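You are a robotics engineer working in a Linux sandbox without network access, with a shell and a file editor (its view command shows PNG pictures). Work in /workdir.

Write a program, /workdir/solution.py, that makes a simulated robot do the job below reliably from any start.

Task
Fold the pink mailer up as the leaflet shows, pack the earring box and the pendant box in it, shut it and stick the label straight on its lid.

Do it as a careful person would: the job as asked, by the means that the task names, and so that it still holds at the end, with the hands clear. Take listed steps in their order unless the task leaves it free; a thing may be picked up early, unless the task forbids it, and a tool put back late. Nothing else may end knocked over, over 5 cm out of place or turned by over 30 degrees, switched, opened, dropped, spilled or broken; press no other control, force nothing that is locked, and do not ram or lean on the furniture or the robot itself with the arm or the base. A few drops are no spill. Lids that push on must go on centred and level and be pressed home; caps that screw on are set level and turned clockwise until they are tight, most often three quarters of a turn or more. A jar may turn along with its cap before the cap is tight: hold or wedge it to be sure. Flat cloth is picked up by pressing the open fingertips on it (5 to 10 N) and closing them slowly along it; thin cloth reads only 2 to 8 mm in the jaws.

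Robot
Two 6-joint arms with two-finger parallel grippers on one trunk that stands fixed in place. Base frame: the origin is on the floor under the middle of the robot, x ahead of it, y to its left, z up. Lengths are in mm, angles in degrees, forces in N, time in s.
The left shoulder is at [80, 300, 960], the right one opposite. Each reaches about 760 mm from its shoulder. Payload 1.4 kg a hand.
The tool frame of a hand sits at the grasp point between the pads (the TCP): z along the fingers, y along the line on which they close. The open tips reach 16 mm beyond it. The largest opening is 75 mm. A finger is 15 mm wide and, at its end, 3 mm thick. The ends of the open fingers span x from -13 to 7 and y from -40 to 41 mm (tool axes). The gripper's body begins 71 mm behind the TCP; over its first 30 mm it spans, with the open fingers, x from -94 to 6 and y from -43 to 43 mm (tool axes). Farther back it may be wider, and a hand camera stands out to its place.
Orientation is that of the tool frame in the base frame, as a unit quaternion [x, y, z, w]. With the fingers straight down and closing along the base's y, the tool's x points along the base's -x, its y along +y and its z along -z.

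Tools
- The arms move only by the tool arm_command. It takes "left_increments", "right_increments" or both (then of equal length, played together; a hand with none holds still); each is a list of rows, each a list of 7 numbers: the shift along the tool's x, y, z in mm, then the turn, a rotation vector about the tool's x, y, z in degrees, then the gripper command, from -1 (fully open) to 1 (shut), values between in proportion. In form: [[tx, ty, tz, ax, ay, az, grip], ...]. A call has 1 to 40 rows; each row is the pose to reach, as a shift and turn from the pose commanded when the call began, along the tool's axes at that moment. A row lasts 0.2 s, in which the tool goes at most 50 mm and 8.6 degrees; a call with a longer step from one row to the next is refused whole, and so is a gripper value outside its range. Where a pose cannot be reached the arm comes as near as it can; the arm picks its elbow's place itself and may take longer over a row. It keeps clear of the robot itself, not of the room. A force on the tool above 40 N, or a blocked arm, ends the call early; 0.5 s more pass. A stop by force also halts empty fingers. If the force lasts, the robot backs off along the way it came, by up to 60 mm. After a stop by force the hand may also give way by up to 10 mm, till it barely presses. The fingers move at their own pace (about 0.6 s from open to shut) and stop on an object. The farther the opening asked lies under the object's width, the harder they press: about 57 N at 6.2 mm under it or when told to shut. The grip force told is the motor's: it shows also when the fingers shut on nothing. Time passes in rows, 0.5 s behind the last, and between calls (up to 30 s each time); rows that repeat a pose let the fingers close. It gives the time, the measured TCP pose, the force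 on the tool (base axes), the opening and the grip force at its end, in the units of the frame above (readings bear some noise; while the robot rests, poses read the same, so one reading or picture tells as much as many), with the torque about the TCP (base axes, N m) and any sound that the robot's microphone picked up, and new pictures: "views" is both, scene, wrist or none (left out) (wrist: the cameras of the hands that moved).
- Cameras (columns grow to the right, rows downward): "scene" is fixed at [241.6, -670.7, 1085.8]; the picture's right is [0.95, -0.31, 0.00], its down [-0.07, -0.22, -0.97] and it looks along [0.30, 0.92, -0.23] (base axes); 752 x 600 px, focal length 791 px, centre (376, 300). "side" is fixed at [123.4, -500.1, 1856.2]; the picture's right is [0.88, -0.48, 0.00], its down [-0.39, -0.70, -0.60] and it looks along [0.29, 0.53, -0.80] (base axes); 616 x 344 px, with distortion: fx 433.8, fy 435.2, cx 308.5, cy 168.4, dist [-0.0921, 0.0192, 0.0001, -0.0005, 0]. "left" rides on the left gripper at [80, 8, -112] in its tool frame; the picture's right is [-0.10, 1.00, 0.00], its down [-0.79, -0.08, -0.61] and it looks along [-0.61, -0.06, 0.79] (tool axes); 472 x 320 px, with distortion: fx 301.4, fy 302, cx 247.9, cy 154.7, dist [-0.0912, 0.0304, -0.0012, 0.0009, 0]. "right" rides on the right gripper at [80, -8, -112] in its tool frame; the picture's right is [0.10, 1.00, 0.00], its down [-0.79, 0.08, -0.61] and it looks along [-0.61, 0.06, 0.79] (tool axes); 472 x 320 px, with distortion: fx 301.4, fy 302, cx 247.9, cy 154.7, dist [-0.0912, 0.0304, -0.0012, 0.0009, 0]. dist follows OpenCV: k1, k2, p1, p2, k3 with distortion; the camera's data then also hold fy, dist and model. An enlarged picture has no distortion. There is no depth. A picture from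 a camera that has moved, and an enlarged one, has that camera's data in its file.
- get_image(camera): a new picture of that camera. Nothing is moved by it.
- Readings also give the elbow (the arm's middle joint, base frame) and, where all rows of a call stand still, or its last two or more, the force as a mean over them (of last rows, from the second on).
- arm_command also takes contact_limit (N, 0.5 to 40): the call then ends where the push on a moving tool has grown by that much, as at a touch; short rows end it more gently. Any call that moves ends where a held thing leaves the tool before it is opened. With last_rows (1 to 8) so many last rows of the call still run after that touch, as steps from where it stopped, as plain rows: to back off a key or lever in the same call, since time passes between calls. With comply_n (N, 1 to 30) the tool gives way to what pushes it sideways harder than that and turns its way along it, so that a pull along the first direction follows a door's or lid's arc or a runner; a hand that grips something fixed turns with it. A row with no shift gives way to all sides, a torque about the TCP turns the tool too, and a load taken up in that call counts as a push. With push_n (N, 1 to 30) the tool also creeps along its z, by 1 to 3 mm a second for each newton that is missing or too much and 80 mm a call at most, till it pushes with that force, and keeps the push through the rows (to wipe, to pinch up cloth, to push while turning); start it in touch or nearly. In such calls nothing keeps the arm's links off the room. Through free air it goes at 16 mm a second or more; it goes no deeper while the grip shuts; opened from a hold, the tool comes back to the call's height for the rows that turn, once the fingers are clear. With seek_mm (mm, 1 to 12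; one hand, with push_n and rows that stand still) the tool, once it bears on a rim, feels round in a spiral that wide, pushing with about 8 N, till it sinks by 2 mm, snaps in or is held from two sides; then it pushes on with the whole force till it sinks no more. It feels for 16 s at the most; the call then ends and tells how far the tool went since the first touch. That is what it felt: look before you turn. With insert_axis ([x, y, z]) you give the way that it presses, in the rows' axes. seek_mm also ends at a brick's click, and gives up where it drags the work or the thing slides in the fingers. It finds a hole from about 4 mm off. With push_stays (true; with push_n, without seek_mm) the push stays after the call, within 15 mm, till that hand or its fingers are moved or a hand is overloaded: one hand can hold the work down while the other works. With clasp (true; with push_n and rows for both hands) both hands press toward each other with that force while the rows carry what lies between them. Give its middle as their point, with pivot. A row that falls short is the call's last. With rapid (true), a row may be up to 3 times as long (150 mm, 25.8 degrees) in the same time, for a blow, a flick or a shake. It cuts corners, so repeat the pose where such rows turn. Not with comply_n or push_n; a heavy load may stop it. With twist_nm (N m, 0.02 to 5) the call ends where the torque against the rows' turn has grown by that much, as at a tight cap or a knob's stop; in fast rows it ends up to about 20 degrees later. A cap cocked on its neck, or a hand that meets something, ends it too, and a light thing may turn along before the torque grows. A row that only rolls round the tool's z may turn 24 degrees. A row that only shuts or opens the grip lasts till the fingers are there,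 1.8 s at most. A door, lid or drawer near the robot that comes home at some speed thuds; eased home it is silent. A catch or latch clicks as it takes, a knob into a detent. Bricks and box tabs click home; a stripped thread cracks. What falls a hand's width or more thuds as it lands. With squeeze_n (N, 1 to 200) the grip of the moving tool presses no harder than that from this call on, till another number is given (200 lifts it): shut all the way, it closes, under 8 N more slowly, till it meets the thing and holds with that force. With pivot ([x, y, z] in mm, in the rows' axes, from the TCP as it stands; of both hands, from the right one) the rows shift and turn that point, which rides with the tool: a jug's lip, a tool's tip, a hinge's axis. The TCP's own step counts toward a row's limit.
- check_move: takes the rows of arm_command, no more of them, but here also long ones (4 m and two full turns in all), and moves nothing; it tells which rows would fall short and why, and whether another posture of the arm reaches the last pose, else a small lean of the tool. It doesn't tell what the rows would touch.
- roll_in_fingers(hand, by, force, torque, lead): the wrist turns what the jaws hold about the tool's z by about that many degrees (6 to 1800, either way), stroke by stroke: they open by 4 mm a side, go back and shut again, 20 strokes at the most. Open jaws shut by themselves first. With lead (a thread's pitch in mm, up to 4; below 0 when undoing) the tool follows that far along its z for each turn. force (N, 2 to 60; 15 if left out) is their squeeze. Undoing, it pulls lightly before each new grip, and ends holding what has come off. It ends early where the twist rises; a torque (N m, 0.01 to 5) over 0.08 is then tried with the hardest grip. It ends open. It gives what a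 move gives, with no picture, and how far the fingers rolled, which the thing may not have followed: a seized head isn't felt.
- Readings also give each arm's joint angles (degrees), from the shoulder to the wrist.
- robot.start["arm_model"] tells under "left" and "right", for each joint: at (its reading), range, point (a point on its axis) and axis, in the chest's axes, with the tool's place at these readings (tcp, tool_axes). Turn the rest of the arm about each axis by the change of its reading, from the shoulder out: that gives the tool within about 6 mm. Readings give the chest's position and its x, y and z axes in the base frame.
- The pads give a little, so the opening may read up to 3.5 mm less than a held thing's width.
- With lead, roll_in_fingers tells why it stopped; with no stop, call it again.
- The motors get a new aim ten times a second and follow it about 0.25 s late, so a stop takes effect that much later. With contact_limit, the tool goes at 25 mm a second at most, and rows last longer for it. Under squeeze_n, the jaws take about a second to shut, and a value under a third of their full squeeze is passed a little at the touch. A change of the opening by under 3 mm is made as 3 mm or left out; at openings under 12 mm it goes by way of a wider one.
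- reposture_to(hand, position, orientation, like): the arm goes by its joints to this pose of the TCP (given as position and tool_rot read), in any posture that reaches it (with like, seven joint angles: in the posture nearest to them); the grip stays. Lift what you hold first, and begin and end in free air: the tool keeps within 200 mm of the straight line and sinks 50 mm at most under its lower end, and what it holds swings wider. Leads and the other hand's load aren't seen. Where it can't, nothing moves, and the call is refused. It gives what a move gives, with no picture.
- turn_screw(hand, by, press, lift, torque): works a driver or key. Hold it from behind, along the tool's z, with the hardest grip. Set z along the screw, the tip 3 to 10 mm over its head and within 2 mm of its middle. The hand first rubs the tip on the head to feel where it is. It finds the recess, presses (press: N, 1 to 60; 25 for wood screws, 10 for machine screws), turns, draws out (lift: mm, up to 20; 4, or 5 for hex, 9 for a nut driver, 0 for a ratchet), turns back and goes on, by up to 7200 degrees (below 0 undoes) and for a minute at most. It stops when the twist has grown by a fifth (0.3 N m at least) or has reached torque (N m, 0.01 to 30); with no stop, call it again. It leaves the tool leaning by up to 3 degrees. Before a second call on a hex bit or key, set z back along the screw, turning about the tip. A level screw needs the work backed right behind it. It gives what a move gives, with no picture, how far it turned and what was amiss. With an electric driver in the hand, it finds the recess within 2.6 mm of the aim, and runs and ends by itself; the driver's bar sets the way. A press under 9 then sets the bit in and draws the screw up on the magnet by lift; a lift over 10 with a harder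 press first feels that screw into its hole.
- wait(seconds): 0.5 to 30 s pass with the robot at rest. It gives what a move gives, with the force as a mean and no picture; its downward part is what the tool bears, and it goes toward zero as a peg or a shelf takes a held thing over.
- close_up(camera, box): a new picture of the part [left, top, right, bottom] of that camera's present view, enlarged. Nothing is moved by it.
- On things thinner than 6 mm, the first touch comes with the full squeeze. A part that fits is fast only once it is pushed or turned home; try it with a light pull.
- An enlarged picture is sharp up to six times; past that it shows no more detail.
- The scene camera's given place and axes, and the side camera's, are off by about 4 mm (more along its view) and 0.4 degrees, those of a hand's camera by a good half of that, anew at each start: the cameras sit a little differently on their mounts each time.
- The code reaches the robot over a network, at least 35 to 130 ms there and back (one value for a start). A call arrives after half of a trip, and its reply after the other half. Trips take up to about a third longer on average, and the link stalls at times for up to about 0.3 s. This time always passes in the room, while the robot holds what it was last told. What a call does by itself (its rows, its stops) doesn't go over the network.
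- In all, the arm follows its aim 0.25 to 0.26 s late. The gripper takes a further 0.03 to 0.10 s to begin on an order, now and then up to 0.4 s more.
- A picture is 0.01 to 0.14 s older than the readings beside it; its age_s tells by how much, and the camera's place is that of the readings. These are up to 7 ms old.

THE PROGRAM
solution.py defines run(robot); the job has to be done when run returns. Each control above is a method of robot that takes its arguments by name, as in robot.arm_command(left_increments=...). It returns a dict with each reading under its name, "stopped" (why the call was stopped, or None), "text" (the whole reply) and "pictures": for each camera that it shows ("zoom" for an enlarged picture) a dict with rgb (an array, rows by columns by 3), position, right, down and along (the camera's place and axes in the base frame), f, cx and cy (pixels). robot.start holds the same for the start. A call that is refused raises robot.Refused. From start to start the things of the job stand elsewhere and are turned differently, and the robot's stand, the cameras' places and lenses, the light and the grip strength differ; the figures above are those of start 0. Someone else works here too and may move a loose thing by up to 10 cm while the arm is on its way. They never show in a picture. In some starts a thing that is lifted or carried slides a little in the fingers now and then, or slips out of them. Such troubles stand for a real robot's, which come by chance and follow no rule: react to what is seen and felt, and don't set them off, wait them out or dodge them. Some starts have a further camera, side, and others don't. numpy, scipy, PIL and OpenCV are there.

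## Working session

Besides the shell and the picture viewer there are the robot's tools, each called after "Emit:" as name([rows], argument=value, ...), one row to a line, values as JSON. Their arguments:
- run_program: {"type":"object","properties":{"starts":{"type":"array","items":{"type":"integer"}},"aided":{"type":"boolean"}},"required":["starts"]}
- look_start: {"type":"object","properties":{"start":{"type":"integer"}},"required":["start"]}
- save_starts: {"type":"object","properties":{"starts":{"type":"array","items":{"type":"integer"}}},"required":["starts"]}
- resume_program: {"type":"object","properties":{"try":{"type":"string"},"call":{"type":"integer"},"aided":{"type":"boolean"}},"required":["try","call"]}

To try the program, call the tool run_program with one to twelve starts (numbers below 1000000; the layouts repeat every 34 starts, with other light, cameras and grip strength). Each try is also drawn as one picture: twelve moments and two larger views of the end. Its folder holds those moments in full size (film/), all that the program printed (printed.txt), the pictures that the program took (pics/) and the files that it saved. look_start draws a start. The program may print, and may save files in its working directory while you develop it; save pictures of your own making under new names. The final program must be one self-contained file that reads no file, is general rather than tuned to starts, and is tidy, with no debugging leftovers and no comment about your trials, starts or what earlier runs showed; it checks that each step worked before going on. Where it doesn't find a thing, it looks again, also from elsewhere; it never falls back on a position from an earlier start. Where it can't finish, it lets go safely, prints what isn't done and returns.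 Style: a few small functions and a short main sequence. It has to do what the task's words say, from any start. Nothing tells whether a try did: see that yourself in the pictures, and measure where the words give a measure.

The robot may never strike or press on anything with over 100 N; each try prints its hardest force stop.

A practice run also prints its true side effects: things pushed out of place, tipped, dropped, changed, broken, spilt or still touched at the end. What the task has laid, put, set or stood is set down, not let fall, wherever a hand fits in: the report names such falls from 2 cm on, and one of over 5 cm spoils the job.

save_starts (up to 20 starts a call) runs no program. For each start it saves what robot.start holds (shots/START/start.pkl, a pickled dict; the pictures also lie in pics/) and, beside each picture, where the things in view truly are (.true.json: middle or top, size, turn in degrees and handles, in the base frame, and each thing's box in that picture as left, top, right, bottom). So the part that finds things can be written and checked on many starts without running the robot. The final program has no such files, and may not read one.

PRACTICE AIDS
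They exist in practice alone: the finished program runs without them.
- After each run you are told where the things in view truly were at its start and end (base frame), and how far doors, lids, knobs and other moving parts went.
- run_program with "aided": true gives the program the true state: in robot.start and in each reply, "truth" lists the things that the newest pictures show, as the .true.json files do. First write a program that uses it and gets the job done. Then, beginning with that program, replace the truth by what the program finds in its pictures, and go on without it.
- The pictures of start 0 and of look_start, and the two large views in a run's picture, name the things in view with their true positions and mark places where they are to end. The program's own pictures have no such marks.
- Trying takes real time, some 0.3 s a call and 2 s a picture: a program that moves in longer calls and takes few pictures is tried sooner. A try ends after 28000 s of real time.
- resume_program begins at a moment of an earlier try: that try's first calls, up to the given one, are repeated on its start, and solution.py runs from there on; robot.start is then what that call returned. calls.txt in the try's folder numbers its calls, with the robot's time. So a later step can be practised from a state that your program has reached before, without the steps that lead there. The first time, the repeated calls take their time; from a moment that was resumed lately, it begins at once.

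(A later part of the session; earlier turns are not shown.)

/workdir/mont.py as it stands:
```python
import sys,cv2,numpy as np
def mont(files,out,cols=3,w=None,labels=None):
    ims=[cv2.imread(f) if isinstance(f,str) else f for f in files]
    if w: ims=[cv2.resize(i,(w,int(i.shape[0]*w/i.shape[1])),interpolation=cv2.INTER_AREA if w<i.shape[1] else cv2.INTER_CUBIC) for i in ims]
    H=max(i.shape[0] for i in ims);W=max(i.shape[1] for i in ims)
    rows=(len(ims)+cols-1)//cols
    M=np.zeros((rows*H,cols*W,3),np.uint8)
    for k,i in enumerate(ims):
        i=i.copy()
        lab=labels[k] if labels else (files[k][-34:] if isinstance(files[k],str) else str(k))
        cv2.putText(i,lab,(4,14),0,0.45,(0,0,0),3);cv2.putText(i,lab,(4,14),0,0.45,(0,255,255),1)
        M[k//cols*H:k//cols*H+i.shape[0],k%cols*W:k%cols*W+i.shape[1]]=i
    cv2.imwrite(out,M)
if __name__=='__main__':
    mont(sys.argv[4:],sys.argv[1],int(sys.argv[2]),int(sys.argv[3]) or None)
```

```bash
cd /workdir; ls runs; head -c 3500 runs/*start9/printed.txt
```

```text
003_start0
004_start9
every row is in reach
left [439.7  72.  865.8] [1.5 1.5 5. ] [-0.1 -0.9  1.2] [32.0, 44.1, 0.0, 67.4, 63.5, 82.8, -44.1] [-6.0, 3.7, -0.3]
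every row is in reach
left [364.2  11.5 893.2] [ 0.1 -1.1  4.5] [-1.4 -0.3 -0.8] [41.1, 46.5, 0.0, 58.2, 76.1, 89.1, 21.6] [-5.1, 3.9, -1.2]
every row is in reach
left [440.6  85.4 869.6] [-2.   1.3 -6.5] [1.2 1.1 1. ] [37.4, 26.0, 0.0, 103.3, 34.0, 95.9, -89.2] [3.8, -3.7, -1.3]
left [456.   25.  880.2] [4.7 0.4 6. ] [-0.6 -1.7 -0.5] [39.8, 52.7, 0.0, 49.7, 76.2, 90.5, -84.6] [-6.1, 5.7, -1.3]
left [344.3  48.5 874.5] [-0.4  0.2 -7.9] [ 0.8  2.  -1. ] [53.7, 23.7, 0.0, 106.3, 35.1, 112.1, -24.9] [2.7, -3.9, -0.1]
left [382.8 126.7 866.4] [ 3.2  3.8 -1.8] [0.6 0.1 1.5] [32.0, 12.6, 0.0, 119.3, 28.4, 86.0, -67.7] [2.8, -1.3, -0.4]
left [454.5  22.1 900.3] [ 2.1 -1.9  4.7] [-1.7 -0.7  0.9] [39.7, 46.1, 0.0, 57.0, 74.1, 88.3, -102.4] [-6.0, 4.8, -0.9]
left [392.7  43.  845. ] [-1.3  1.9 -8.3] [ 1.   1.7 -0.8] [46.8, 27.7, 0.0, 107.8, 21.9, 104.2, -37.9] [3.2, -2.6, -0.7]
left [417.1 130.1 885.6] [1.9 3.  1.8] [ 0.2 -1.3  1.2] [25.8, 23.4, 0.0, 96.7, 51.4, 77.4, -80.3] [-4.3, 2.0, -0.5]
left [325.2 -33.  853.3] [-2.9  1.5  3.5] [-0.8 -0.  -1.4] [53.5, 15.3, 0.0, 124.8, 8.5, 109.4, 93.2] [-1.3, 3.1, 0.6]
left [383.4 -24.8 851.2] [ 3.9 -0.6  5.9] [-0.6 -1.6  1. ] [42.4, 37.3, 0.0, 82.8, 48.0, 97.8, 74.8] [-3.9, 4.4, -0.6]
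left [360.6   9.5 854.6] [ 4.  -4.4 -2.6] [-0.1 -0.9  0.6] [40.5, 37.3, 0.0, 83.5, 54.7, 94.9, 67.6] [2.0, -2.9, 0.1]
left [367.4  47.9 889.7] [-2.5  1.2 -3.9] [ 0.7 -0.2  0.9] [38.8, 37.6, 0.0, 75.6, 64.7, 86.7, -6.3] [-2.6, 2.3, -0.5]
left [394.7  50.8 866.7] [-1.3 -3.2  3.6] [-1.1 -0.  -0.8] [37.5, 48.1, 0.0, 61.7, 71.4, 90.3, -2.9] [-5.4, 3.6, 0.0]
left [346.4   9.2 837.3] [-3.5  2.8 -8.1] [ 0.9  1.8 -1.1] [42.6, 29.9, 0.0, 101.6, 33.8, 92.7, 40.2] [4.4, -2.6, -0.3]
left [394.5  84.6 885.4] [-1.7  0.6  2.9] [-0.2 -0.7  0.9] [34.3, 30.5, 0.0, 85.9, 54.2, 91.9, -6.3] [-2.7, 1.6, -1.6]
left [398.8  24.  850.7] [ 0.8 -0.5  7.8] [ 0.1 -1.3 -1.4] [33.8, 40.4, 0.0, 77.5, 58.4, 90.2, 69.5] [-2.2, 1.2, -0.2]
left [413.   46.1 840.8] [-1.9  2.3 -8.1] [1.6 1.2 1.1] [27.0, 37.6, 0.0, 90.8, 38.3, 75.3, 32.5] [4.5, -2.9, -0.2]
left [430.5  24.8 846.1] [ -2.4   3.  -11.5] [0.5 1.9 1.4] [42.3, 50.5, 0.0, 65.6, 67.6, 90.7, -90.9] [5.7, -4.0, -0.5]
left [404.4 116.3 889.5] [-3.  -0.4 -4.2] [ 0.3  1.4 -0.8] [35.7, 18.2, 0.0, 106.9, 42.8, 92.0, -86.2] [3.3, -2.1, 0.7]
left [410.6  12.6 843.1] [ 1.1  0.3 11.5] [ 0.4 -1.5 -1.1] [33.5, 40.4, 0.0, 79.1, 46.6, 80.6, 25.0] [0.3, -0.5, 1.7]
left [348.4   5.4 849.4] [-2.   1.  -5.8] [ 1.   1.5 -1.1] [42.9, 13.8, 0.0, 135.2, -2.3, 96.7, 114.0] [2.3, -1.4, -1.7]
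left [369.3  54.9 875.8] [-0.9 -1.1  3.3] [-1.4 -0.2  1.2] [36.8, 35.5, 0.0, 80.5, 60.3, 90.9, 20.3] [-5.2, 3.6, -1.2]
left [395.5  89.  858. ] [-2.6  1.9 -5.7] [1.5 1.  0.9] [32.0, 22.6, 0.0, 106.9, 35.7, 76.2, -64.9] [3.4, -3.1, -0.3]
every row is in reach
right [390.3  37.  837.6] [-1.8 -0.   3.2] [ 1.  -0.4  0.9] [40.3, 49.9, 0.0, 65.0, 64.5, 89.7, 86.1] [-5.3, -4.7, -0.4]
right hand would fall short: row 1 (row 1: joint 6 at its end (1 is at the shoulder); short by 60.0 mm and 131.0 degrees; another posture of the arm reaches the last pose)
every row is in reach
right [396.8  47.1 880.9] [-1.4 -0.  -7.6] [-1.3  0.6  0.8] [40.0, 35.6, 0.0, 84.7, 44.2, 87.8, 91.0] [4.4, 3.5, -0.6]
every row is in reach
right [423.2 -77.  886.9] [-2.3 -0.6 -8.1] [-0.4  1.7 -1.2] [36.3, 35.8, 0.0, 80.1, 60.2, 87.6, -70.2]
```

```bash
cd /workdir; P=runs/004_start9/pics; ls $P/*.png | wc -l; python3 mont.py v/a.jpg 4 0 $(ls $P/*left.png | sed -n 2,9p) $(ls $P/*right.png | sed -n 2,5p); ls $P/*zoom.png; python3 -c "import mujoco; print(mujoco.__version__)"
```

```text
54
runs/004_start9/pics/002_zoom.png
runs/004_start9/pics/003_zoom.png
3.10.0
```

View /workdir/v/a.jpg

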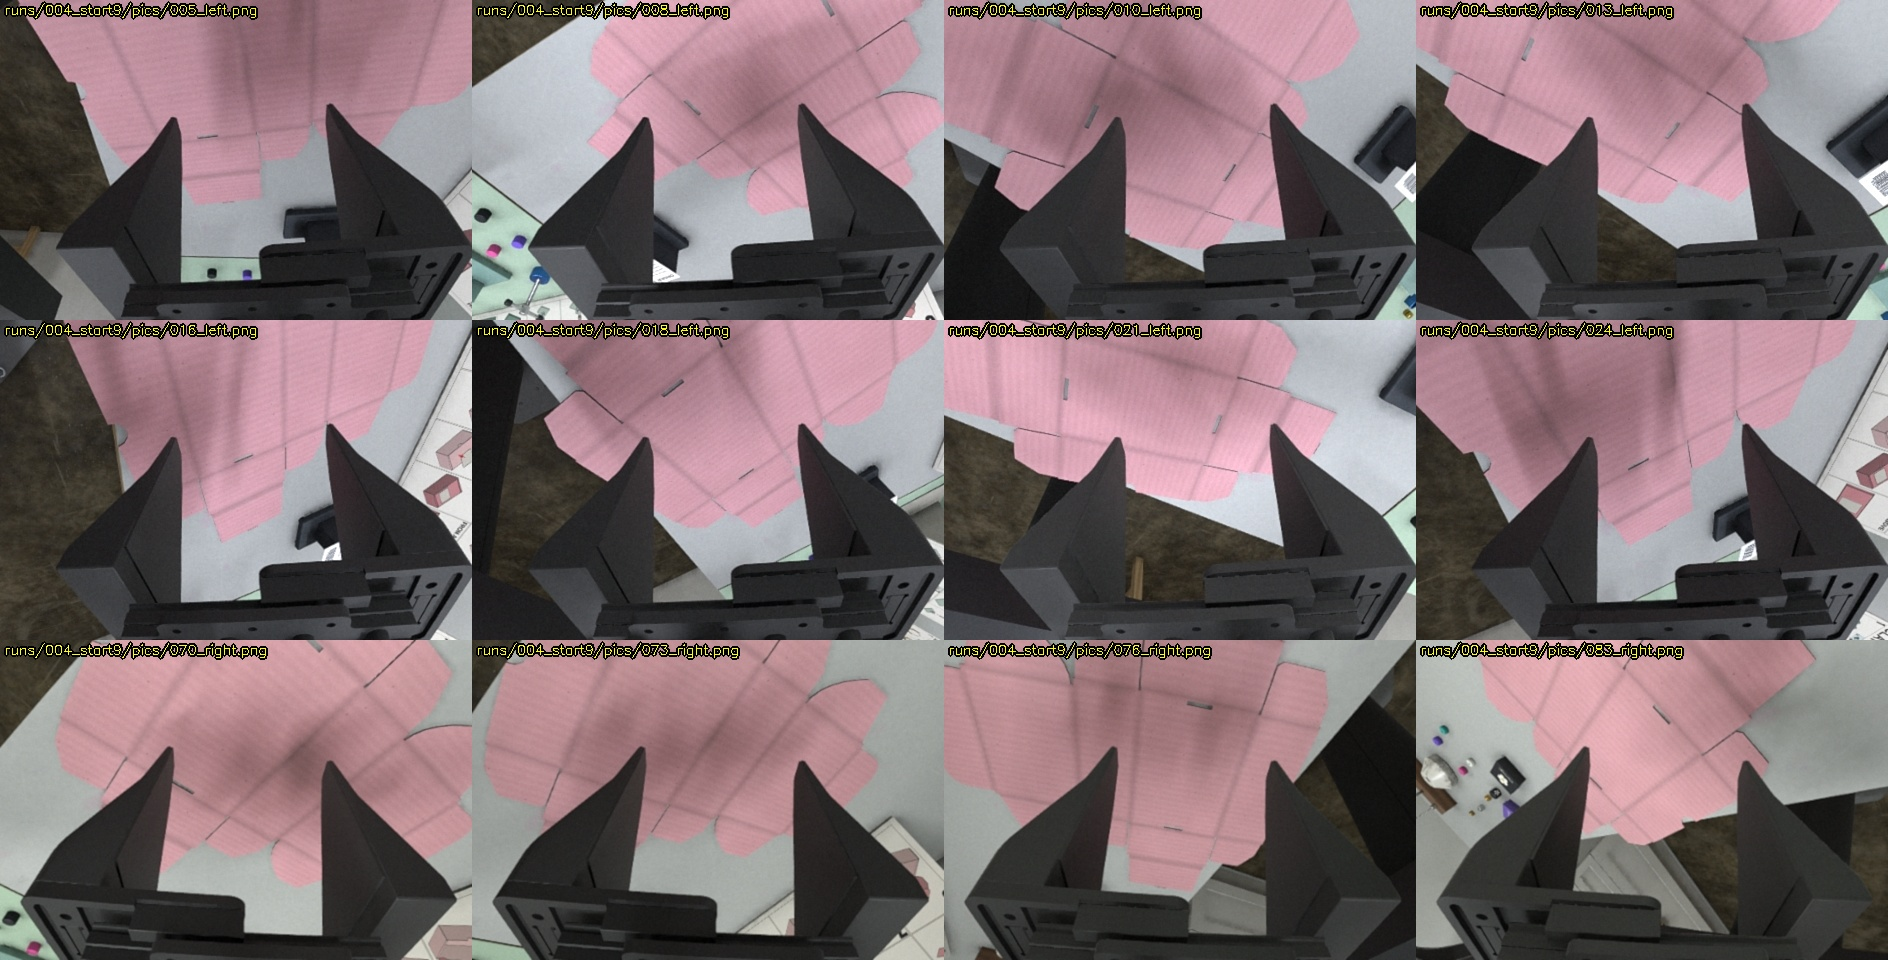

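```bash
cd /workdir; cat > rect.py <<'E'
import pickle,numpy as np,cv2
def proj(p,X):
    d=X-p['position'];z=d@p['along'];x=d@p['right']/z;y=d@p['down']/z
    if p.get('dist') is not None:
        k1,k2,p1,p2,k3=p['dist'];r=x*x+y*y;f=1+k1*r+k2*r*r
        x,y=x*f+2*p1*x*y+p2*(r+2*x*x),y*f+p1*(r+2*y*y)+2*p2*x*y
    return np.stack([p['cx']+p['f']*x,p['cy']+p.get('fy',p['f'])*y],-1)
def rect(p,c,yaw,ur=(-215,215),vr=(-125,275),s=3,z=741.6):
    a=np.radians(yaw);u=np.array([np.cos(a),np.sin(a),0]);v=np.array([-np.sin(a),np.cos(a),0])
    U,V=np.meshgrid(np.arange(ur[0],ur[1],1/s),np.arange(vr[1],vr[0],-1/s))
    X=np.array([c[0],c[1],z])+U[...,None]*u+V[...,None]*v
    m=proj(p,X).astype(np.float32)
    return cv2.remap(np.ascontiguousarray(p['rgb'][...,::-1]),m[...,0],m[...,1],cv2.INTER_CUBIC)
if __name__=='__main__':
    L=pickle.load(open('runs/004_start9/log.pkl','rb'))
    Z=[l['pictures']['zoom'] for l in L if 'zoom' in l.get('pictures',{})]
    print({k:v for k,v in Z[1].items() if k!='rgb'})
    im=rect(Z[1],(398,17),-76)
    for u in range(-200,201,50):
        cv2.line(im,((u+215)*3,0),((u+215)*3,10),(0,0,0));cv2.putText(im,str(u),((u+215)*3,22),0,.4,(0,0,0))
    cv2.imwrite('v/a.jpg',im)
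E
python3 rect.py
```

```text
{'position': array([ 269.4, -631.4, 1594.8]), 'right': array([ 0.952, -0.306,  0.   ]), 'down': array([-0.2137, -0.6649, -0.7157]), 'along': array([ 0.219 ,  0.6813, -0.6984]), 'f': 1356.3, 'cx': 333.2, 'cy': -2.0, 'age_s': 0.044}
```

View /workdir/v/a.jpg

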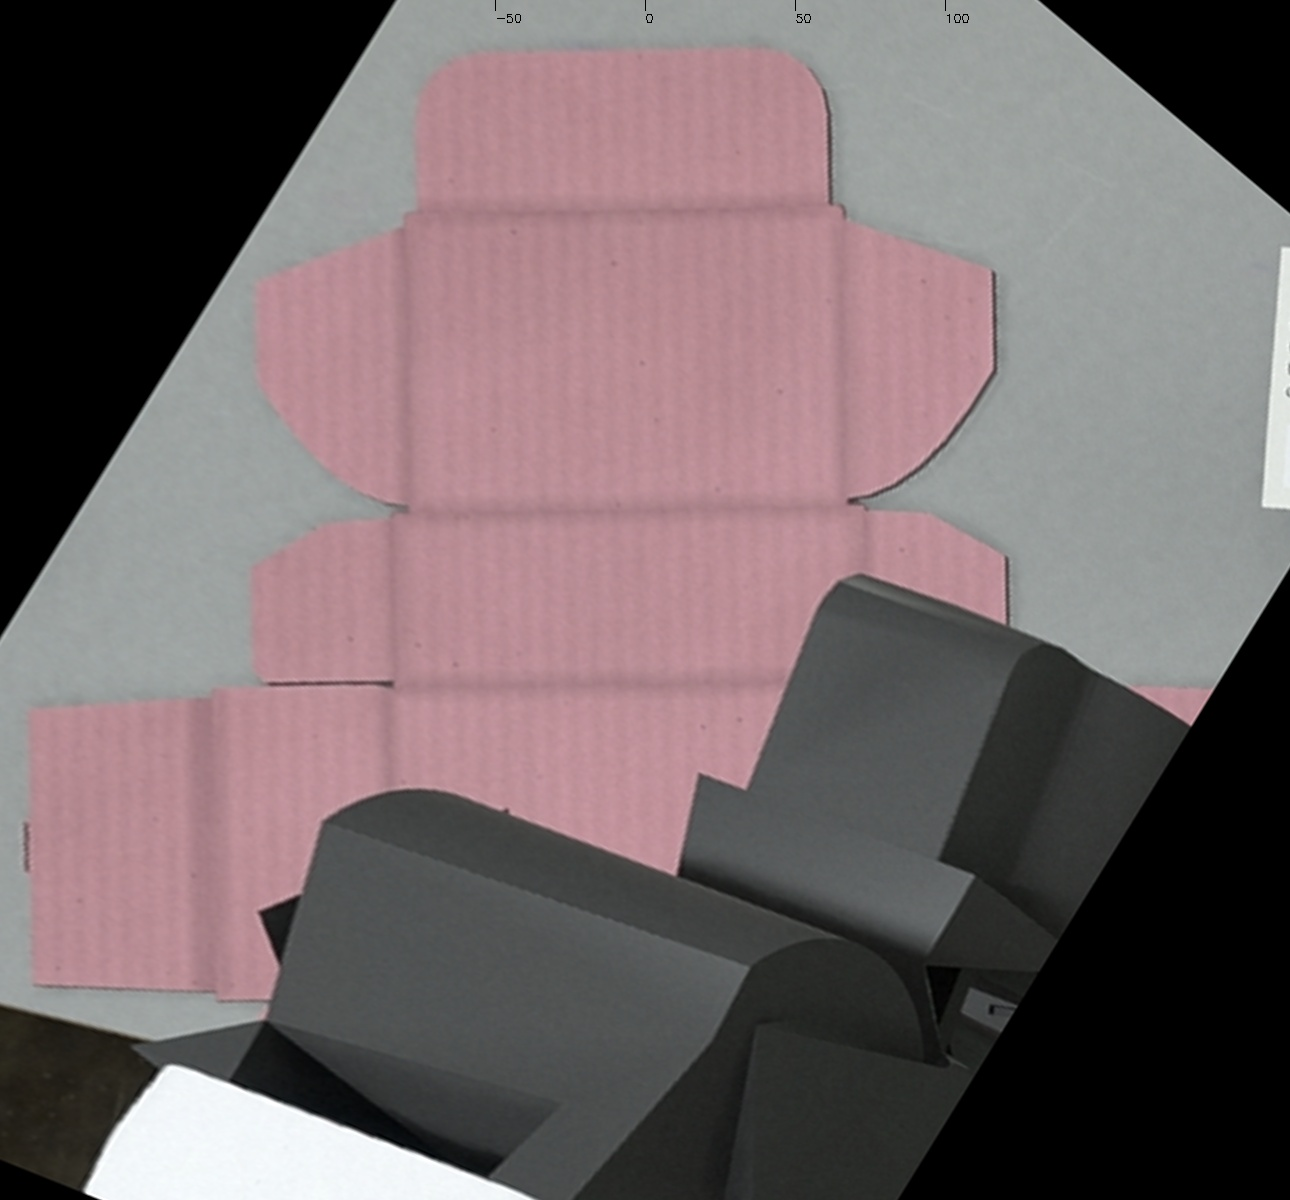

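```bash
cd /workdir; cat > cal0.py <<'E'
import pickle,numpy as np,cv2,sys
from scipy.spatial.transform import Rotation as Rot
from scipy.optimize import least_squares
from scipy import ndimage as ndi
from rect import proj,rect
np.set_printoptions(precision=2,suppress=True,linewidth=200)
half=[(0,-99),(7,-102),(10,-108.2),(78.4,-108.2),(100,-107),(125.5,-92),(125.5,-57),(121,-52),(143.5,-51.8),(143.5,-48.8),(201.5,-46),(201.5,46),(143.5,48.8),(143.5,51.8),(121,52),(125.5,57),(125.5,92),(100,107),(78.4,108),(72.5,110),(84,113.5),(96,121),(108,134),(122.6,154.5),(122.6,187.5),(73,204),(73,209),(68.8,209),(68.8,243),(66,253),(59,260),(49,263),(0,263)]
OUT=np.array(half+[(-u,v) for u,v in half[-2:0:-1]])
S=2;O=np.array([-400,-300])
m=np.zeros((800*S,800*S),np.uint8);cv2.fillPoly(m,[np.round((OUT-O)*S*16).astype(np.int32)],1,shift=4)
SD=(ndi.distance_transform_edt(1-m)-ndi.distance_transform_edt(m))/S; SD=ndi.gaussian_filter(SD,1)+.25
def rays(p,uv):
    K=np.array([[p['f'],0,p['cx']],[0,p.get('fy',p['f']),p['cy']],[0,0,1]])
    n=cv2.undistortPoints(uv.reshape(-1,1,2).astype(float),K,p.get('dist')).reshape(-1,2)
    return np.c_[n,np.ones(len(n))]
def fit(p,c,yaw,grip):
    im=cv2.GaussianBlur(p['rgb'].astype(np.float32),(0,0),.8)
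    pk=im[...,0]-im[...,1]
    M=((pk>25)&(im[...,2]>im[...,1]-5)&(im[...,0]>im[...,2]+10)).astype(np.uint8)
    cs=[k for k in cv2.findContours(M,cv2.RETR_EXTERNAL,cv2.CHAIN_APPROX_NONE)[0] if cv2.contourArea(k)>800]
    pts=np.vstack(cs)[:,0];H,W=M.shape
    ok=(pts[:,0]>1)&(pts[:,1]>1)&(pts[:,0]<W-2)&(pts[:,1]<H-2)&~grip[pts[:,1],pts[:,0]]
    pts=pts[ok];g=np.stack([cv2.Sobel(pk,-1,1,0),cv2.Sobel(pk,-1,0,1)],-1)[pts[:,1],pts[:,0]];g/=np.linalg.norm(g,axis=1)[:,None]+1e-6
    r=rays(p,pts-.5*g)
    R0=np.array([p['right'],p['down'],p['along']]).T;Rm=Rot.from_euler('z',yaw,degrees=True).as_matrix()
    def f(x):
        R=Rot.from_rotvec(x[3:],degrees=True).as_matrix()@R0;o=p['position']+x[:3];d=r@R.T
        X=o+d*((741.6-o[2])/d[:,2])[:,None];q=((X-[*c,0])@Rm)[:,:2]
        return np.r_[ndi.map_coordinates(SD,((q-O)*S).T[::-1],order=1,mode='nearest'),x[:3]/15,x[3:]/5]
    x=np.zeros(6)
    for sc in (10,3,.7): s=least_squares(f,x,loss='cauchy',f_scale=sc,diff_step=None);x=s.x
    R=Rot.from_rotvec(x[3:],degrees=True).as_matrix()@R0
    return x,np.median(abs(s.fun)),dict(p,position=p['position']+x[:3],right=R[:,0],down=R[:,1],along=R[:,2]),s.jac.T@s.jac
if __name__=='__main__':
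    L=pickle.load(open(sys.argv[1]+'/log.pkl','rb'));t=[t for t in L[0]['truth'] if t['name']=='pink mailer'][0];c=t['centre'][:2];yaw=t['yaw']
    out=[];ims=[]
    for h in('left','right'):
        E=[l for l in L[1:] if h in l.get('pictures',{})]
        grip=ndi.binary_dilation(np.max([l['pictures'][h]['rgb'][...,0] for l in E],0)<125,iterations=4)
        for l in E:
            x,e,p,I=fit(l['pictures'][h],c,yaw,grip)
            if len(sys.argv)>2: print(h,x,round(e,2))
            out.append((h,l,p,e,I))
            q=dict(p,rgb=np.where(grip[...,None],0,p['rgb']));i=rect(q,c,yaw).astype(np.float16);i[i.min(-1)<15]=np.nan;ims.append(i)
    pickle.dump((L[0]['arm_model'],c,yaw,out),open(sys.argv[1]+'/fit.pkl','wb'))
    if len(sys.argv)>2:
        im=np.concatenate([np.nan_to_num(np.nanmedian(np.array([i[a:a+100] for i in ims],np.float32),0)) for a in range(0,1200,100)]).astype(np.uint8)
        for u,v in OUT: cv2.circle(im,(int((u+215)*3),int((275-v)*3)),2,(255,0,0),-1)
        cv2.imwrite('v/a.jpg',im)
E
python3 cal0.py runs/004_start9 1 2>/dev/null | awk 'NR%2'
```

```text
left [-3.2  -2.65  0.93 -0.88 -3.05 -1.39] 0.57
left [-8.89 -4.89  8.77 -0.35 -2.53 -1.47] 0.49
left [-6.62 -0.81  2.52 -0.86 -1.87 -1.89] 0.51
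left [-12.42  -3.11  10.43  -1.09  -3.67  -0.93] 0.48
left [-6.5  -1.65  6.61 -0.57 -3.54 -1.  ] 0.57
left [-9.2  -5.2   1.04 -0.79 -3.3  -1.32] 0.79
left [-6.56 -3.17 -1.9  -1.07 -3.11 -1.66] 0.59
left [-7.7  -0.23 -0.88 -0.77 -2.95 -1.61] 0.53
left [-9.64 -3.02  0.97 -0.53 -3.34 -1.8 ] 0.58
left [-8.45 -3.89  6.   -0.94 -2.89 -1.05] 0.47
left [-6.85  0.48 -0.66 -0.76 -3.29 -1.84] 0.48
left [-6.26 -1.   -1.75 -1.19 -2.97 -1.41] 0.53
right [-4.24 -3.04 -3.75 -1.48 -1.09  3.1 ] 0.56
right [ 4.2   4.66  2.6  -1.34 -0.87  2.63] 0.67
right [ 3.66 -4.63  1.12 -1.95 -1.41  2.45] 0.54
right [-0.42 -0.26 -1.39 -1.55 -1.26  3.02] 0.37
right [ 0.69 -2.8   0.43 -1.45 -0.82  3.1 ] 0.61
right [ 0.92  7.14  3.61 -1.49 -1.78  2.23] 0.6
right [-0.22 -4.87 -1.38 -1.95 -1.19  3.07] 0.53
right [ 1.06  5.55  2.49 -1.23 -1.04  2.32] 0.57
right [ 1.55 -5.59 -0.55 -1.67 -1.01  2.92] 0.59
right [ 6.41  1.27  2.28 -1.59 -1.39  3.04] 0.63
right [ 6.25  1.53  3.03 -1.68 -0.85  2.36] 0.59
right [-1.04 -2.1  -4.09 -2.41 -2.24  1.92] 0.51
```

View /workdir/v/a.jpg

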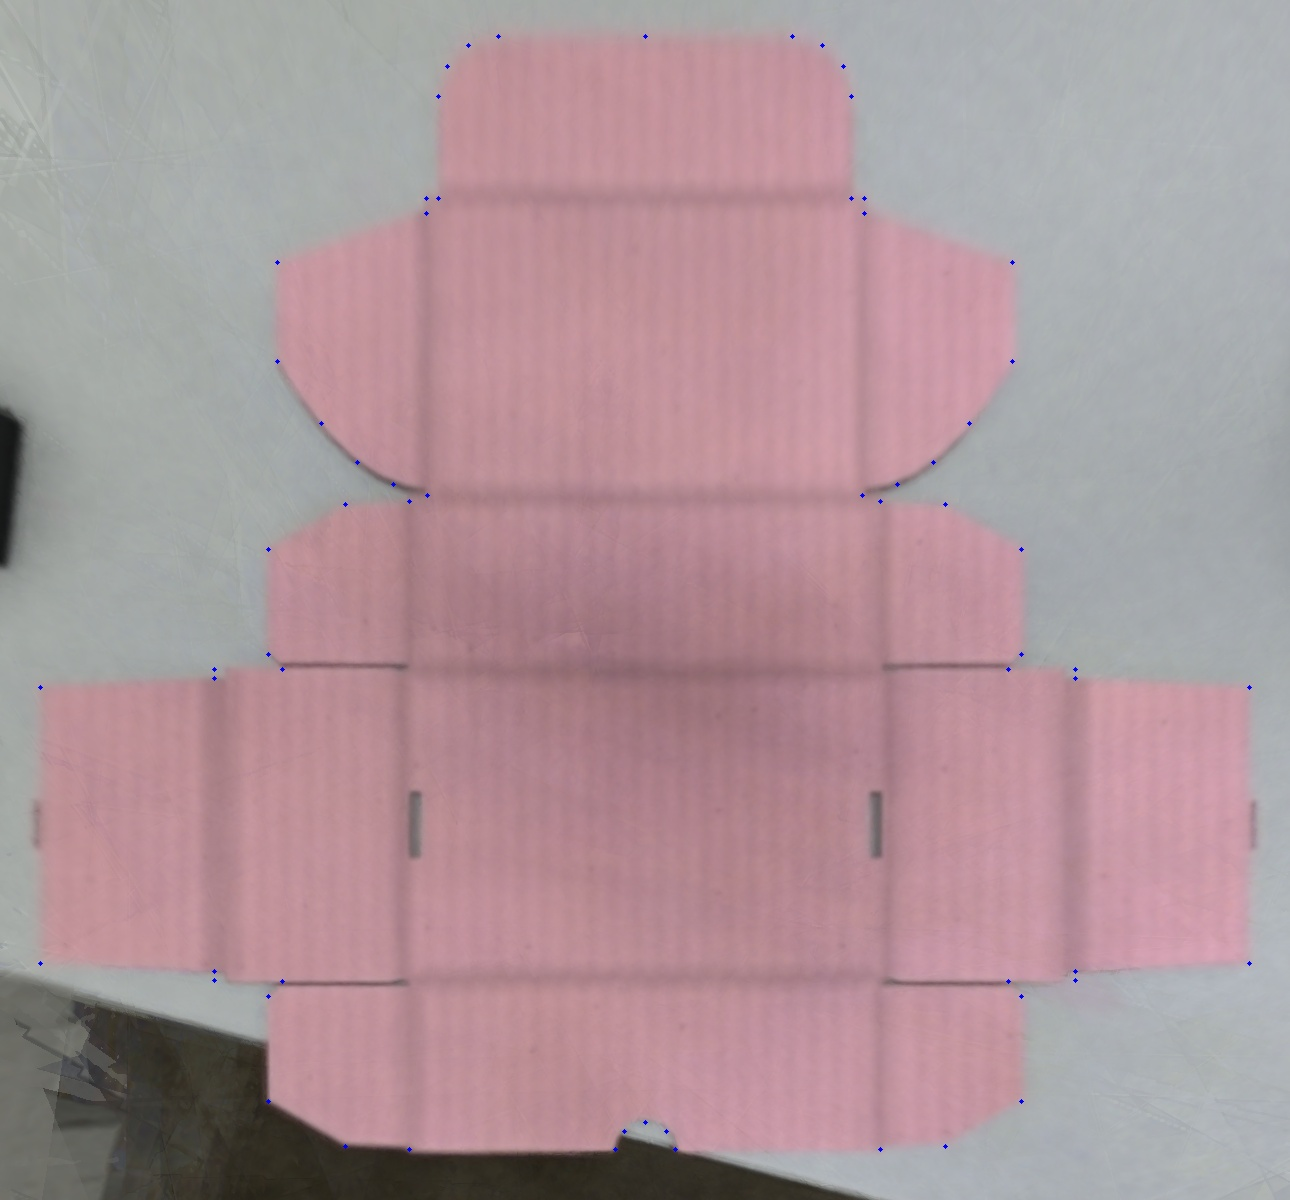

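```bash
cd /workdir; cat > cal1.py <<'E'
import pickle,numpy as np,sys
from scipy.spatial.transform import Rotation as Rot
from scipy.optimize import least_squares
np.set_printoptions(precision=2,suppress=True,linewidth=200)
J=[0,1,3,4,5,6]
class Kin:
    def __init__(s,m,chest):
        s.at=np.array(m['at'])[J];s.pt=np.array(m['point'])[J]+chest;s.ax=np.array(m['axis'])[J];s.ax/=np.linalg.norm(s.ax,axis=1)[:,None]
        s.T=np.eye(4);s.T[:3,:3]=Rot.from_matrix(np.array(m['tool_axes']).T).as_matrix();s.T[:3,3]=np.array(m['tcp'])+chest;s.range=np.array(m['range'])[J]
    def fk(s,q,full=False):
        Rs=Rot.from_rotvec(s.ax*np.radians(q-s.at)[:,None]).as_matrix();R=np.eye(3);t=np.zeros(3);P=[];A=[]
        for i in range(6):
            P.append(R@s.pt[i]+t);A.append(R@s.ax[i]);t=t+R@(s.pt[i]-Rs[i]@s.pt[i]);R=R@Rs[i]
        T=np.eye(4);T[:3,:3]=R;T[:3,3]=t;T=T@s.T
        return (T,np.array(P),np.array(A)) if full else T
    def ik(s,T,q):
        for i in range(20):
            F,P,A=s.fk(q,1);Jm=np.c_[np.cross(A,F[:3,3]-P),A*200].T
            e=np.r_[T[:3,3]-F[:3,3],200*Rot.from_matrix(T[:3,:3]@F[:3,:3].T).as_rotvec()]
            q=q+np.degrees(np.linalg.solve(Jm.T@Jm+10*np.eye(6),Jm.T@e))
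        return q
    def grav(s,q):
        T,P,A=s.fk(q,1)
        C=[P[1],(P[1]+P[2])/2,(P[2]+P[3])/2,P[4],P[5],T[:3,:3]@[-44,0,-90]+T[:3,3]];M=[.1,1.47,.98,.47,.4,.6]
        return np.array([sum(A[i]@np.cross((C[j]-P[i])/1000,[0,0,-9.8*M[j]]) for j in range(i,6)) for i in range(6)])
if __name__=='__main__':
  for run in sys.argv[1:]:
    am,c,yaw,out=pickle.load(open(run+'/fit.pkl','rb'))
    for h in('left','right'):
        E=[o for o in out if o[0]==h];K=Kin(am[h],np.array(E[0][1]['chest position']))
        D=[]
        for _,l,p,e,I in E:
            q=np.array(l[h+'_joint angles'])[J];Tr=np.eye(4);Tr[:3,:3]=Rot.from_quat(l[h+'_tool_rot']).as_matrix();Tr[:3,3]=l[h+'_position']
            F=K.fk(q);qc=K.ik(l['cmd'][h],q)
            p0=l['pictures'][h];C0=np.eye(4);C0[:3,:3]=np.array([p0['right'],p0['down'],p0['along']]).T;C0[:3,3]=p0['position']
            C=np.eye(4);C[:3,:3]=np.array([p['right'],p['down'],p['along']]).T;C[:3,3]=p['position']
            if h=='left' and len(D)<12 and len(sys.argv)==2: print(F[:3,3]-Tr[:3,3],q-qc,K.grav(q)[1:4])
            cov=np.linalg.inv(I)*10+np.diag([.5]*3+[.1]*3)**2
            D.append((q,np.linalg.inv(F)@C0,C,np.linalg.cholesky(np.linalg.inv(cov)).T,K.grav(q),q-qc,F))
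        for name,use in (('off',[0]),('off+mount',[0,1]),('off+mount+flex',[0,1,2]),('off+mount+flex+lash',[0,1,2,3]),('o+m+f+gravlash',[0,1,2,4]),('all',[0,1,2,3,4])):
            def f(x,show=False):
                X=np.zeros((5,6));X[use]=x.reshape(-1,6);r=[];tip=[]
                M=np.eye(4);M[:3,:3]=Rot.from_rotvec(X[1,3:]*.1,degrees=True).as_matrix();M[:3,3]=X[1,:3]
                for q,mt,C,W,g,dq,F in D:
                    Tt=K.fk(q+X[0]+X[2]*g+X[3]*np.tanh(dq*5)+X[4]*np.tanh(g*20));Cp=Tt@mt@M
                    e=np.r_[Cp[:3,3]-C[:3,3],Rot.from_matrix(Cp[:3,:3]@C[:3,:3].T).as_rotvec(degrees=True)];r.append(W@e)
                    tip.append(np.r_[(Cp@[0,-20,240,1]-C@[0,-20,240,1])[:3],e[3:]])
                if show: print(h,name,'rms',np.sqrt(np.mean(np.square(tip),0)),*X[use])
                return np.r_[np.concatenate(r),x/3]
            s=least_squares(f,np.zeros(6*len(use)),loss='soft_l1');f(s.x,1)
E
python3 cal1.py runs/004_start9
```

```text
[-0.05 -0.38  0.2 ] [-0.11 -0.92  0.4  -0.4   0.5   1.  ] [10.86  5.13  0.33]
[-0.42 -0.33  0.49] [-0.07 -1.24  0.9  -0.82 -0.86 -1.  ] [10.98  5.    0.16]
[0.23 0.34 0.26] [ 0.19  1.4  -0.96  1.26  0.61  1.06] [8.63 5.02 0.65]
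[ 0.14 -0.39 -0.14] [-0.15 -1.45  1.43 -1.72  0.62 -0.7 ] [11.62  5.07  0.22]
[-0.09 -0.23 -0.34] [-0.43  1.56 -0.75  0.63 -1.55 -1.15] [8.25 4.94 0.59]
[-0.06  0.08 -0.08] [-0.46  0.79 -0.58  0.21  0.75  0.71] [6.8  5.   0.73]
[-0.08  0.1   0.24] [-0.26 -1.04  0.68 -1.24 -0.81  0.73] [11.04  5.11  0.26]
[ 0.29 -0.14 -0.03] [-0.36  1.41 -0.64  0.86 -0.99 -0.99] [8.75 4.92 0.8 ]
[ 0.13  0.04 -0.21] [-0.12 -0.92  1.1  -1.45  0.99  1.03] [8.34 5.07 0.42]
[ 0.47 -0.14  0.16] [-0.38 -1.35  1.26 -1.03 -1.31 -1.45] [7.07 4.9  1.  ]
[0.28 0.06 0.32] [-0.03 -1.18  0.67 -1.01  0.78  0.79] [10.16  5.17  0.52]
[ 0.51 -0.15  0.38] [ 0.26  0.72 -0.72 -0.77  0.52  0.8 ] [9.94 4.94 0.31]
left off rms [1.57 2.06 1.95 0.34 0.3  0.37] [ 1.31 -2.67  3.26 -3.39  1.18 -0.43]
left off+mount rms [1.2  1.31 1.43 0.29 0.38 0.4 ] [ 1.22 -1.65  2.79 -3.69  1.26 -0.47] [-2.13  1.97 -4.12 -2.82 -0.78 -0.  ]
left off+mount+flex rms [1.16 1.02 0.87 0.34 0.41 0.38] [ 1.24 -3.9   5.71 -3.5   1.27 -0.47] [-1.66 -0.08 -1.8  -3.36 -1.6  -0.64] [-0.    0.19 -0.61  0.75  1.66 -0.01]
left off+mount+flex+lash rms [1.02 0.95 0.86 0.32 0.4  0.29] [ 1.21 -4.13  4.34 -3.65  1.18 -0.52] [-1.49  0.67 -2.08 -3.01 -0.95 -0.24] [-0.    0.21 -0.28  0.58  1.51 -0.  ] [0.12 0.13 0.14 0.14 0.1  0.17]
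left o+m+f+gravlash rms [1.19 1.02 0.88 0.34 0.41 0.38] [ 1.24 -1.95  2.6  -1.37  1.27 -0.46] [-1.56 -0.12 -1.78 -3.27 -1.59 -0.65] [-0.    0.19 -0.51  0.87  1.23 -0.01] [ 0.   -1.95  2.6  -2.19  0.05 -0.23]
left all rms [1.04 0.99 0.85 0.32 0.4  0.29] [ 1.22 -2.08  2.1  -2.62  1.18 -0.52] [-1.43  0.64 -2.04 -2.92 -0.97 -0.26] [-0.    0.21 -0.25  0.65  2.05 -0.  ] [0.11 0.13 0.14 0.13 0.1  0.18] [ 0.   -2.08  2.1  -1.07 -0.07 -0.08]
right off rms [1.58 1.32 1.07 0.26 0.23 0.27] [ 0.6   0.33 -0.59  0.55  1.86 -2.4 ]
right off+mount rms [1.17 1.15 1.03 0.29 0.23 0.27] [ 0.62  0.19 -0.3   0.36  1.87 -2.42] [-0.9   1.22  0.73  0.08  0.8   0.65]
right off+mount+flex rms [0.99 1.01 0.91 0.24 0.25 0.27] [ 0.61 -0.07 -1.03  0.33  1.83 -2.43] [-0.5   0.22  1.74 -0.08  0.12  0.03] [0.   0.02 0.1  0.78 0.71 0.03]
right off+mount+flex+lash rms [0.81 0.73 0.64 0.19 0.21 0.14] [ 0.58 -0.3  -0.8   0.26  1.77 -2.43] [-0.56  0.26  2.03 -0.01 -0.24 -0.29] [0.   0.03 0.09 0.67 0.68 0.01] [0.19 0.1  0.03 0.05 0.09 0.21]
right o+m+f+gravlash rms [1.01 0.95 0.9  0.25 0.23 0.27] [ 0.62 -0.01 -0.38 -0.31  1.84 -2.42] [-0.55  0.2   1.73 -0.13  0.02 -0.05] [-0.    0.01  0.05  0.6   0.28  0.03] [-0.   -0.01 -0.38  0.73  0.08  0.57]
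right all rms [0.79 0.67 0.64 0.21 0.2  0.14] [ 0.58 -0.13 -0.31 -0.24  1.77 -2.43] [-0.63  0.32  1.98  0.03 -0.3  -0.33] [-0.    0.02  0.06  0.55  0.27  0.01] [0.19 0.1  0.03 0.05 0.09 0.21] [ 0.   -0.13 -0.31  0.55  0.07  0.14]
```

```bash
cd /workdir; cat > cal2.py <<'E'
from cal1 import *
am,c,yaw,out=pickle.load(open(sys.argv[1]+'/fit.pkl','rb'))
for h in('left','right'):
    E=[o for o in out if o[0]==h];K=Kin(am[h],np.array(E[0][1]['chest position']))
    A=[];B=[];pq=None
    for _,l,p,e,I in E:
        q=np.array(l[h+'_joint angles'])[J];qc=K.ik(l['cmd'][h],q);F,P,Ax=K.fk(q,1)
        tau=np.cross(Ax,(F[:3,3]-P)/1000)@l[h+'_wrist_force']+Ax@l[h+'_torque']
        if pq is not None and h=='left': print(np.round(qc-pq),q-qc,tau)
        pq=q;A.append(q-qc);B.append(tau)
    A=np.radians(A);B=np.array(B);print('kp',(A*B).sum(0)/(A*A).sum(0))
E
python3 cal2.py runs/004_start9
```

```text
[  9.   4. -10.  13.   7.  67.] [-0.07 -1.24  0.9  -0.82 -0.86 -1.  ] [ 0.32  0.88  1.81  1.48 -0.09 -0.12]
[  -4.  -22.   46.  -43.    6. -112.] [ 0.19  1.4  -0.96  1.26  0.61  1.06] [ 0.51  0.1  -1.3  -1.02 -0.24 -0.14]
[  3.  28. -55.  44.  -6.   5.] [-0.15 -1.45  1.43 -1.72  0.62 -0.7 ] [-0.55  1.17  2.23  1.95  0.09  0.3 ]
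[ 14. -31.  57. -42.  23.  61.] [-0.43  1.56 -0.75  0.63 -1.55 -1.15] [ 0.5  -0.34 -1.5  -0.99 -0.15 -0.15]
[-21. -12.  14.  -7. -27. -44.] [-0.46  0.79 -0.58  0.21  0.75  0.71] [-0.13 -0.12 -0.93 -0.65  0.11 -0.06]
[  8.  35. -63.  47.   3. -35.] [-0.26 -1.04  0.68 -1.24 -0.81  0.73] [-0.28  0.78  2.02  1.81 -0.14  0.39]
[  7. -20.  51. -53.  17.  65.] [-0.36  1.41 -0.64  0.86 -0.99 -0.99] [ 0.1  -0.14 -1.18 -0.79 -0.16 -0.13]
[-21.  -3. -12.  31. -28. -43.] [-0.12 -0.92  1.1  -1.45  0.99  1.03] [-0.08  0.51  1.61  1.15  0.08  0.27]
[ 28.  -7.  27. -42.  33. 175.] [-0.38 -1.35  1.26 -1.03 -1.31 -1.45] [-0.31  0.06  0.93  0.56  0.12 -0.14]
[-11.  23. -43.  41. -12. -19.] [-0.03 -1.18  0.67 -1.01  0.78  0.79] [-0.22  0.79  1.92  1.36  0.11 -0.2 ]
[-2. -1.  1.  7. -3. -8.] [ 0.26  0.72 -0.72 -0.77  0.52  0.8 ] [ 0.23 -0.45 -1.15 -0.87 -0.08  0.21]
[ -2.   1.  -9.  11.  -9. -75.] [ 0.29 -0.28  1.31 -0.9   0.72  1.2 ] [-0.11  0.4   1.05  0.78  0.09  0.06]
[ -1.  11. -14.   7.   4.   4.] [ 0.15 -0.76  0.31 -0.34 -0.82 -0.73] [ 0.23  0.5   1.65  1.47 -0.14 -0.04]
[  5. -20.  40. -38.   3.  44.] [-0.28  1.51 -0.58  0.88 -0.97 -1.1 ] [-0.47 -0.49 -1.68 -1.16  0.17  0.05]
[ -8.   2. -17.  21.  -1. -48.] [ 0.09 -1.14  1.09 -0.69  0.43  1.03] [-0.01  0.76  1.26  0.69  0.02  0.08]
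[-1. 11. -8.  4. -2. 77.] [ 0.25 -1.03 -0.21  0.27  0.69 -1.13] [ 0.23  0.3   0.77  0.57 -0.   -0.13]
[ -7.  -4.  14. -21. -16. -38.] [ 0.18  1.22 -0.44  0.78  1.07  0.96] [-0.17 -0.55 -1.7  -1.18  0.09  0.17]
[  16.   11.  -24.   29.   16. -124.] [-0.38  1.86 -0.83  0.74 -0.94  0.95] [-0.14 -0.6  -1.86 -1.62  0.08 -0.25]
[ -7. -33.  42. -26.   2.   5.] [-0.01  0.75 -0.34  0.95 -0.77 -0.6 ] [ 0.18 -0.47 -1.39 -0.87 -0.01 -0.24]
[ -3.  24. -27.   3. -12. 112.] [ 0.34 -1.44 -0.5   1.03  0.97 -1.  ] [ 0.14 -0.75 -0.57 -0.12 -0.05 -0.02]
[ 10. -28.  57. -50.  17.  90.] [-0.35  0.97 -0.77  1.41 -1.03 -1.09] [-0.22  0.45 -0.34 -0.17  0.08  0.02]
[ -6.  23. -56.  63.  -5. -95.] [-0.26 -1.14  1.11 -0.86 -0.93  0.97] [ 0.14  0.92  2.1   1.46 -0.08 -0.05]
[ -5. -14.  27. -25. -16. -86.] [ 0.35  1.05 -0.47  0.77  0.97  1.02] [ 0.22 -0.31 -1.44 -1.02 -0.11 -0.06]
kp [ 20.32 -19.15  92.62 -56.03   1.32   3.21]
kp [  7.34 -21.42  82.72 -72.76   1.78  -0.69]
```

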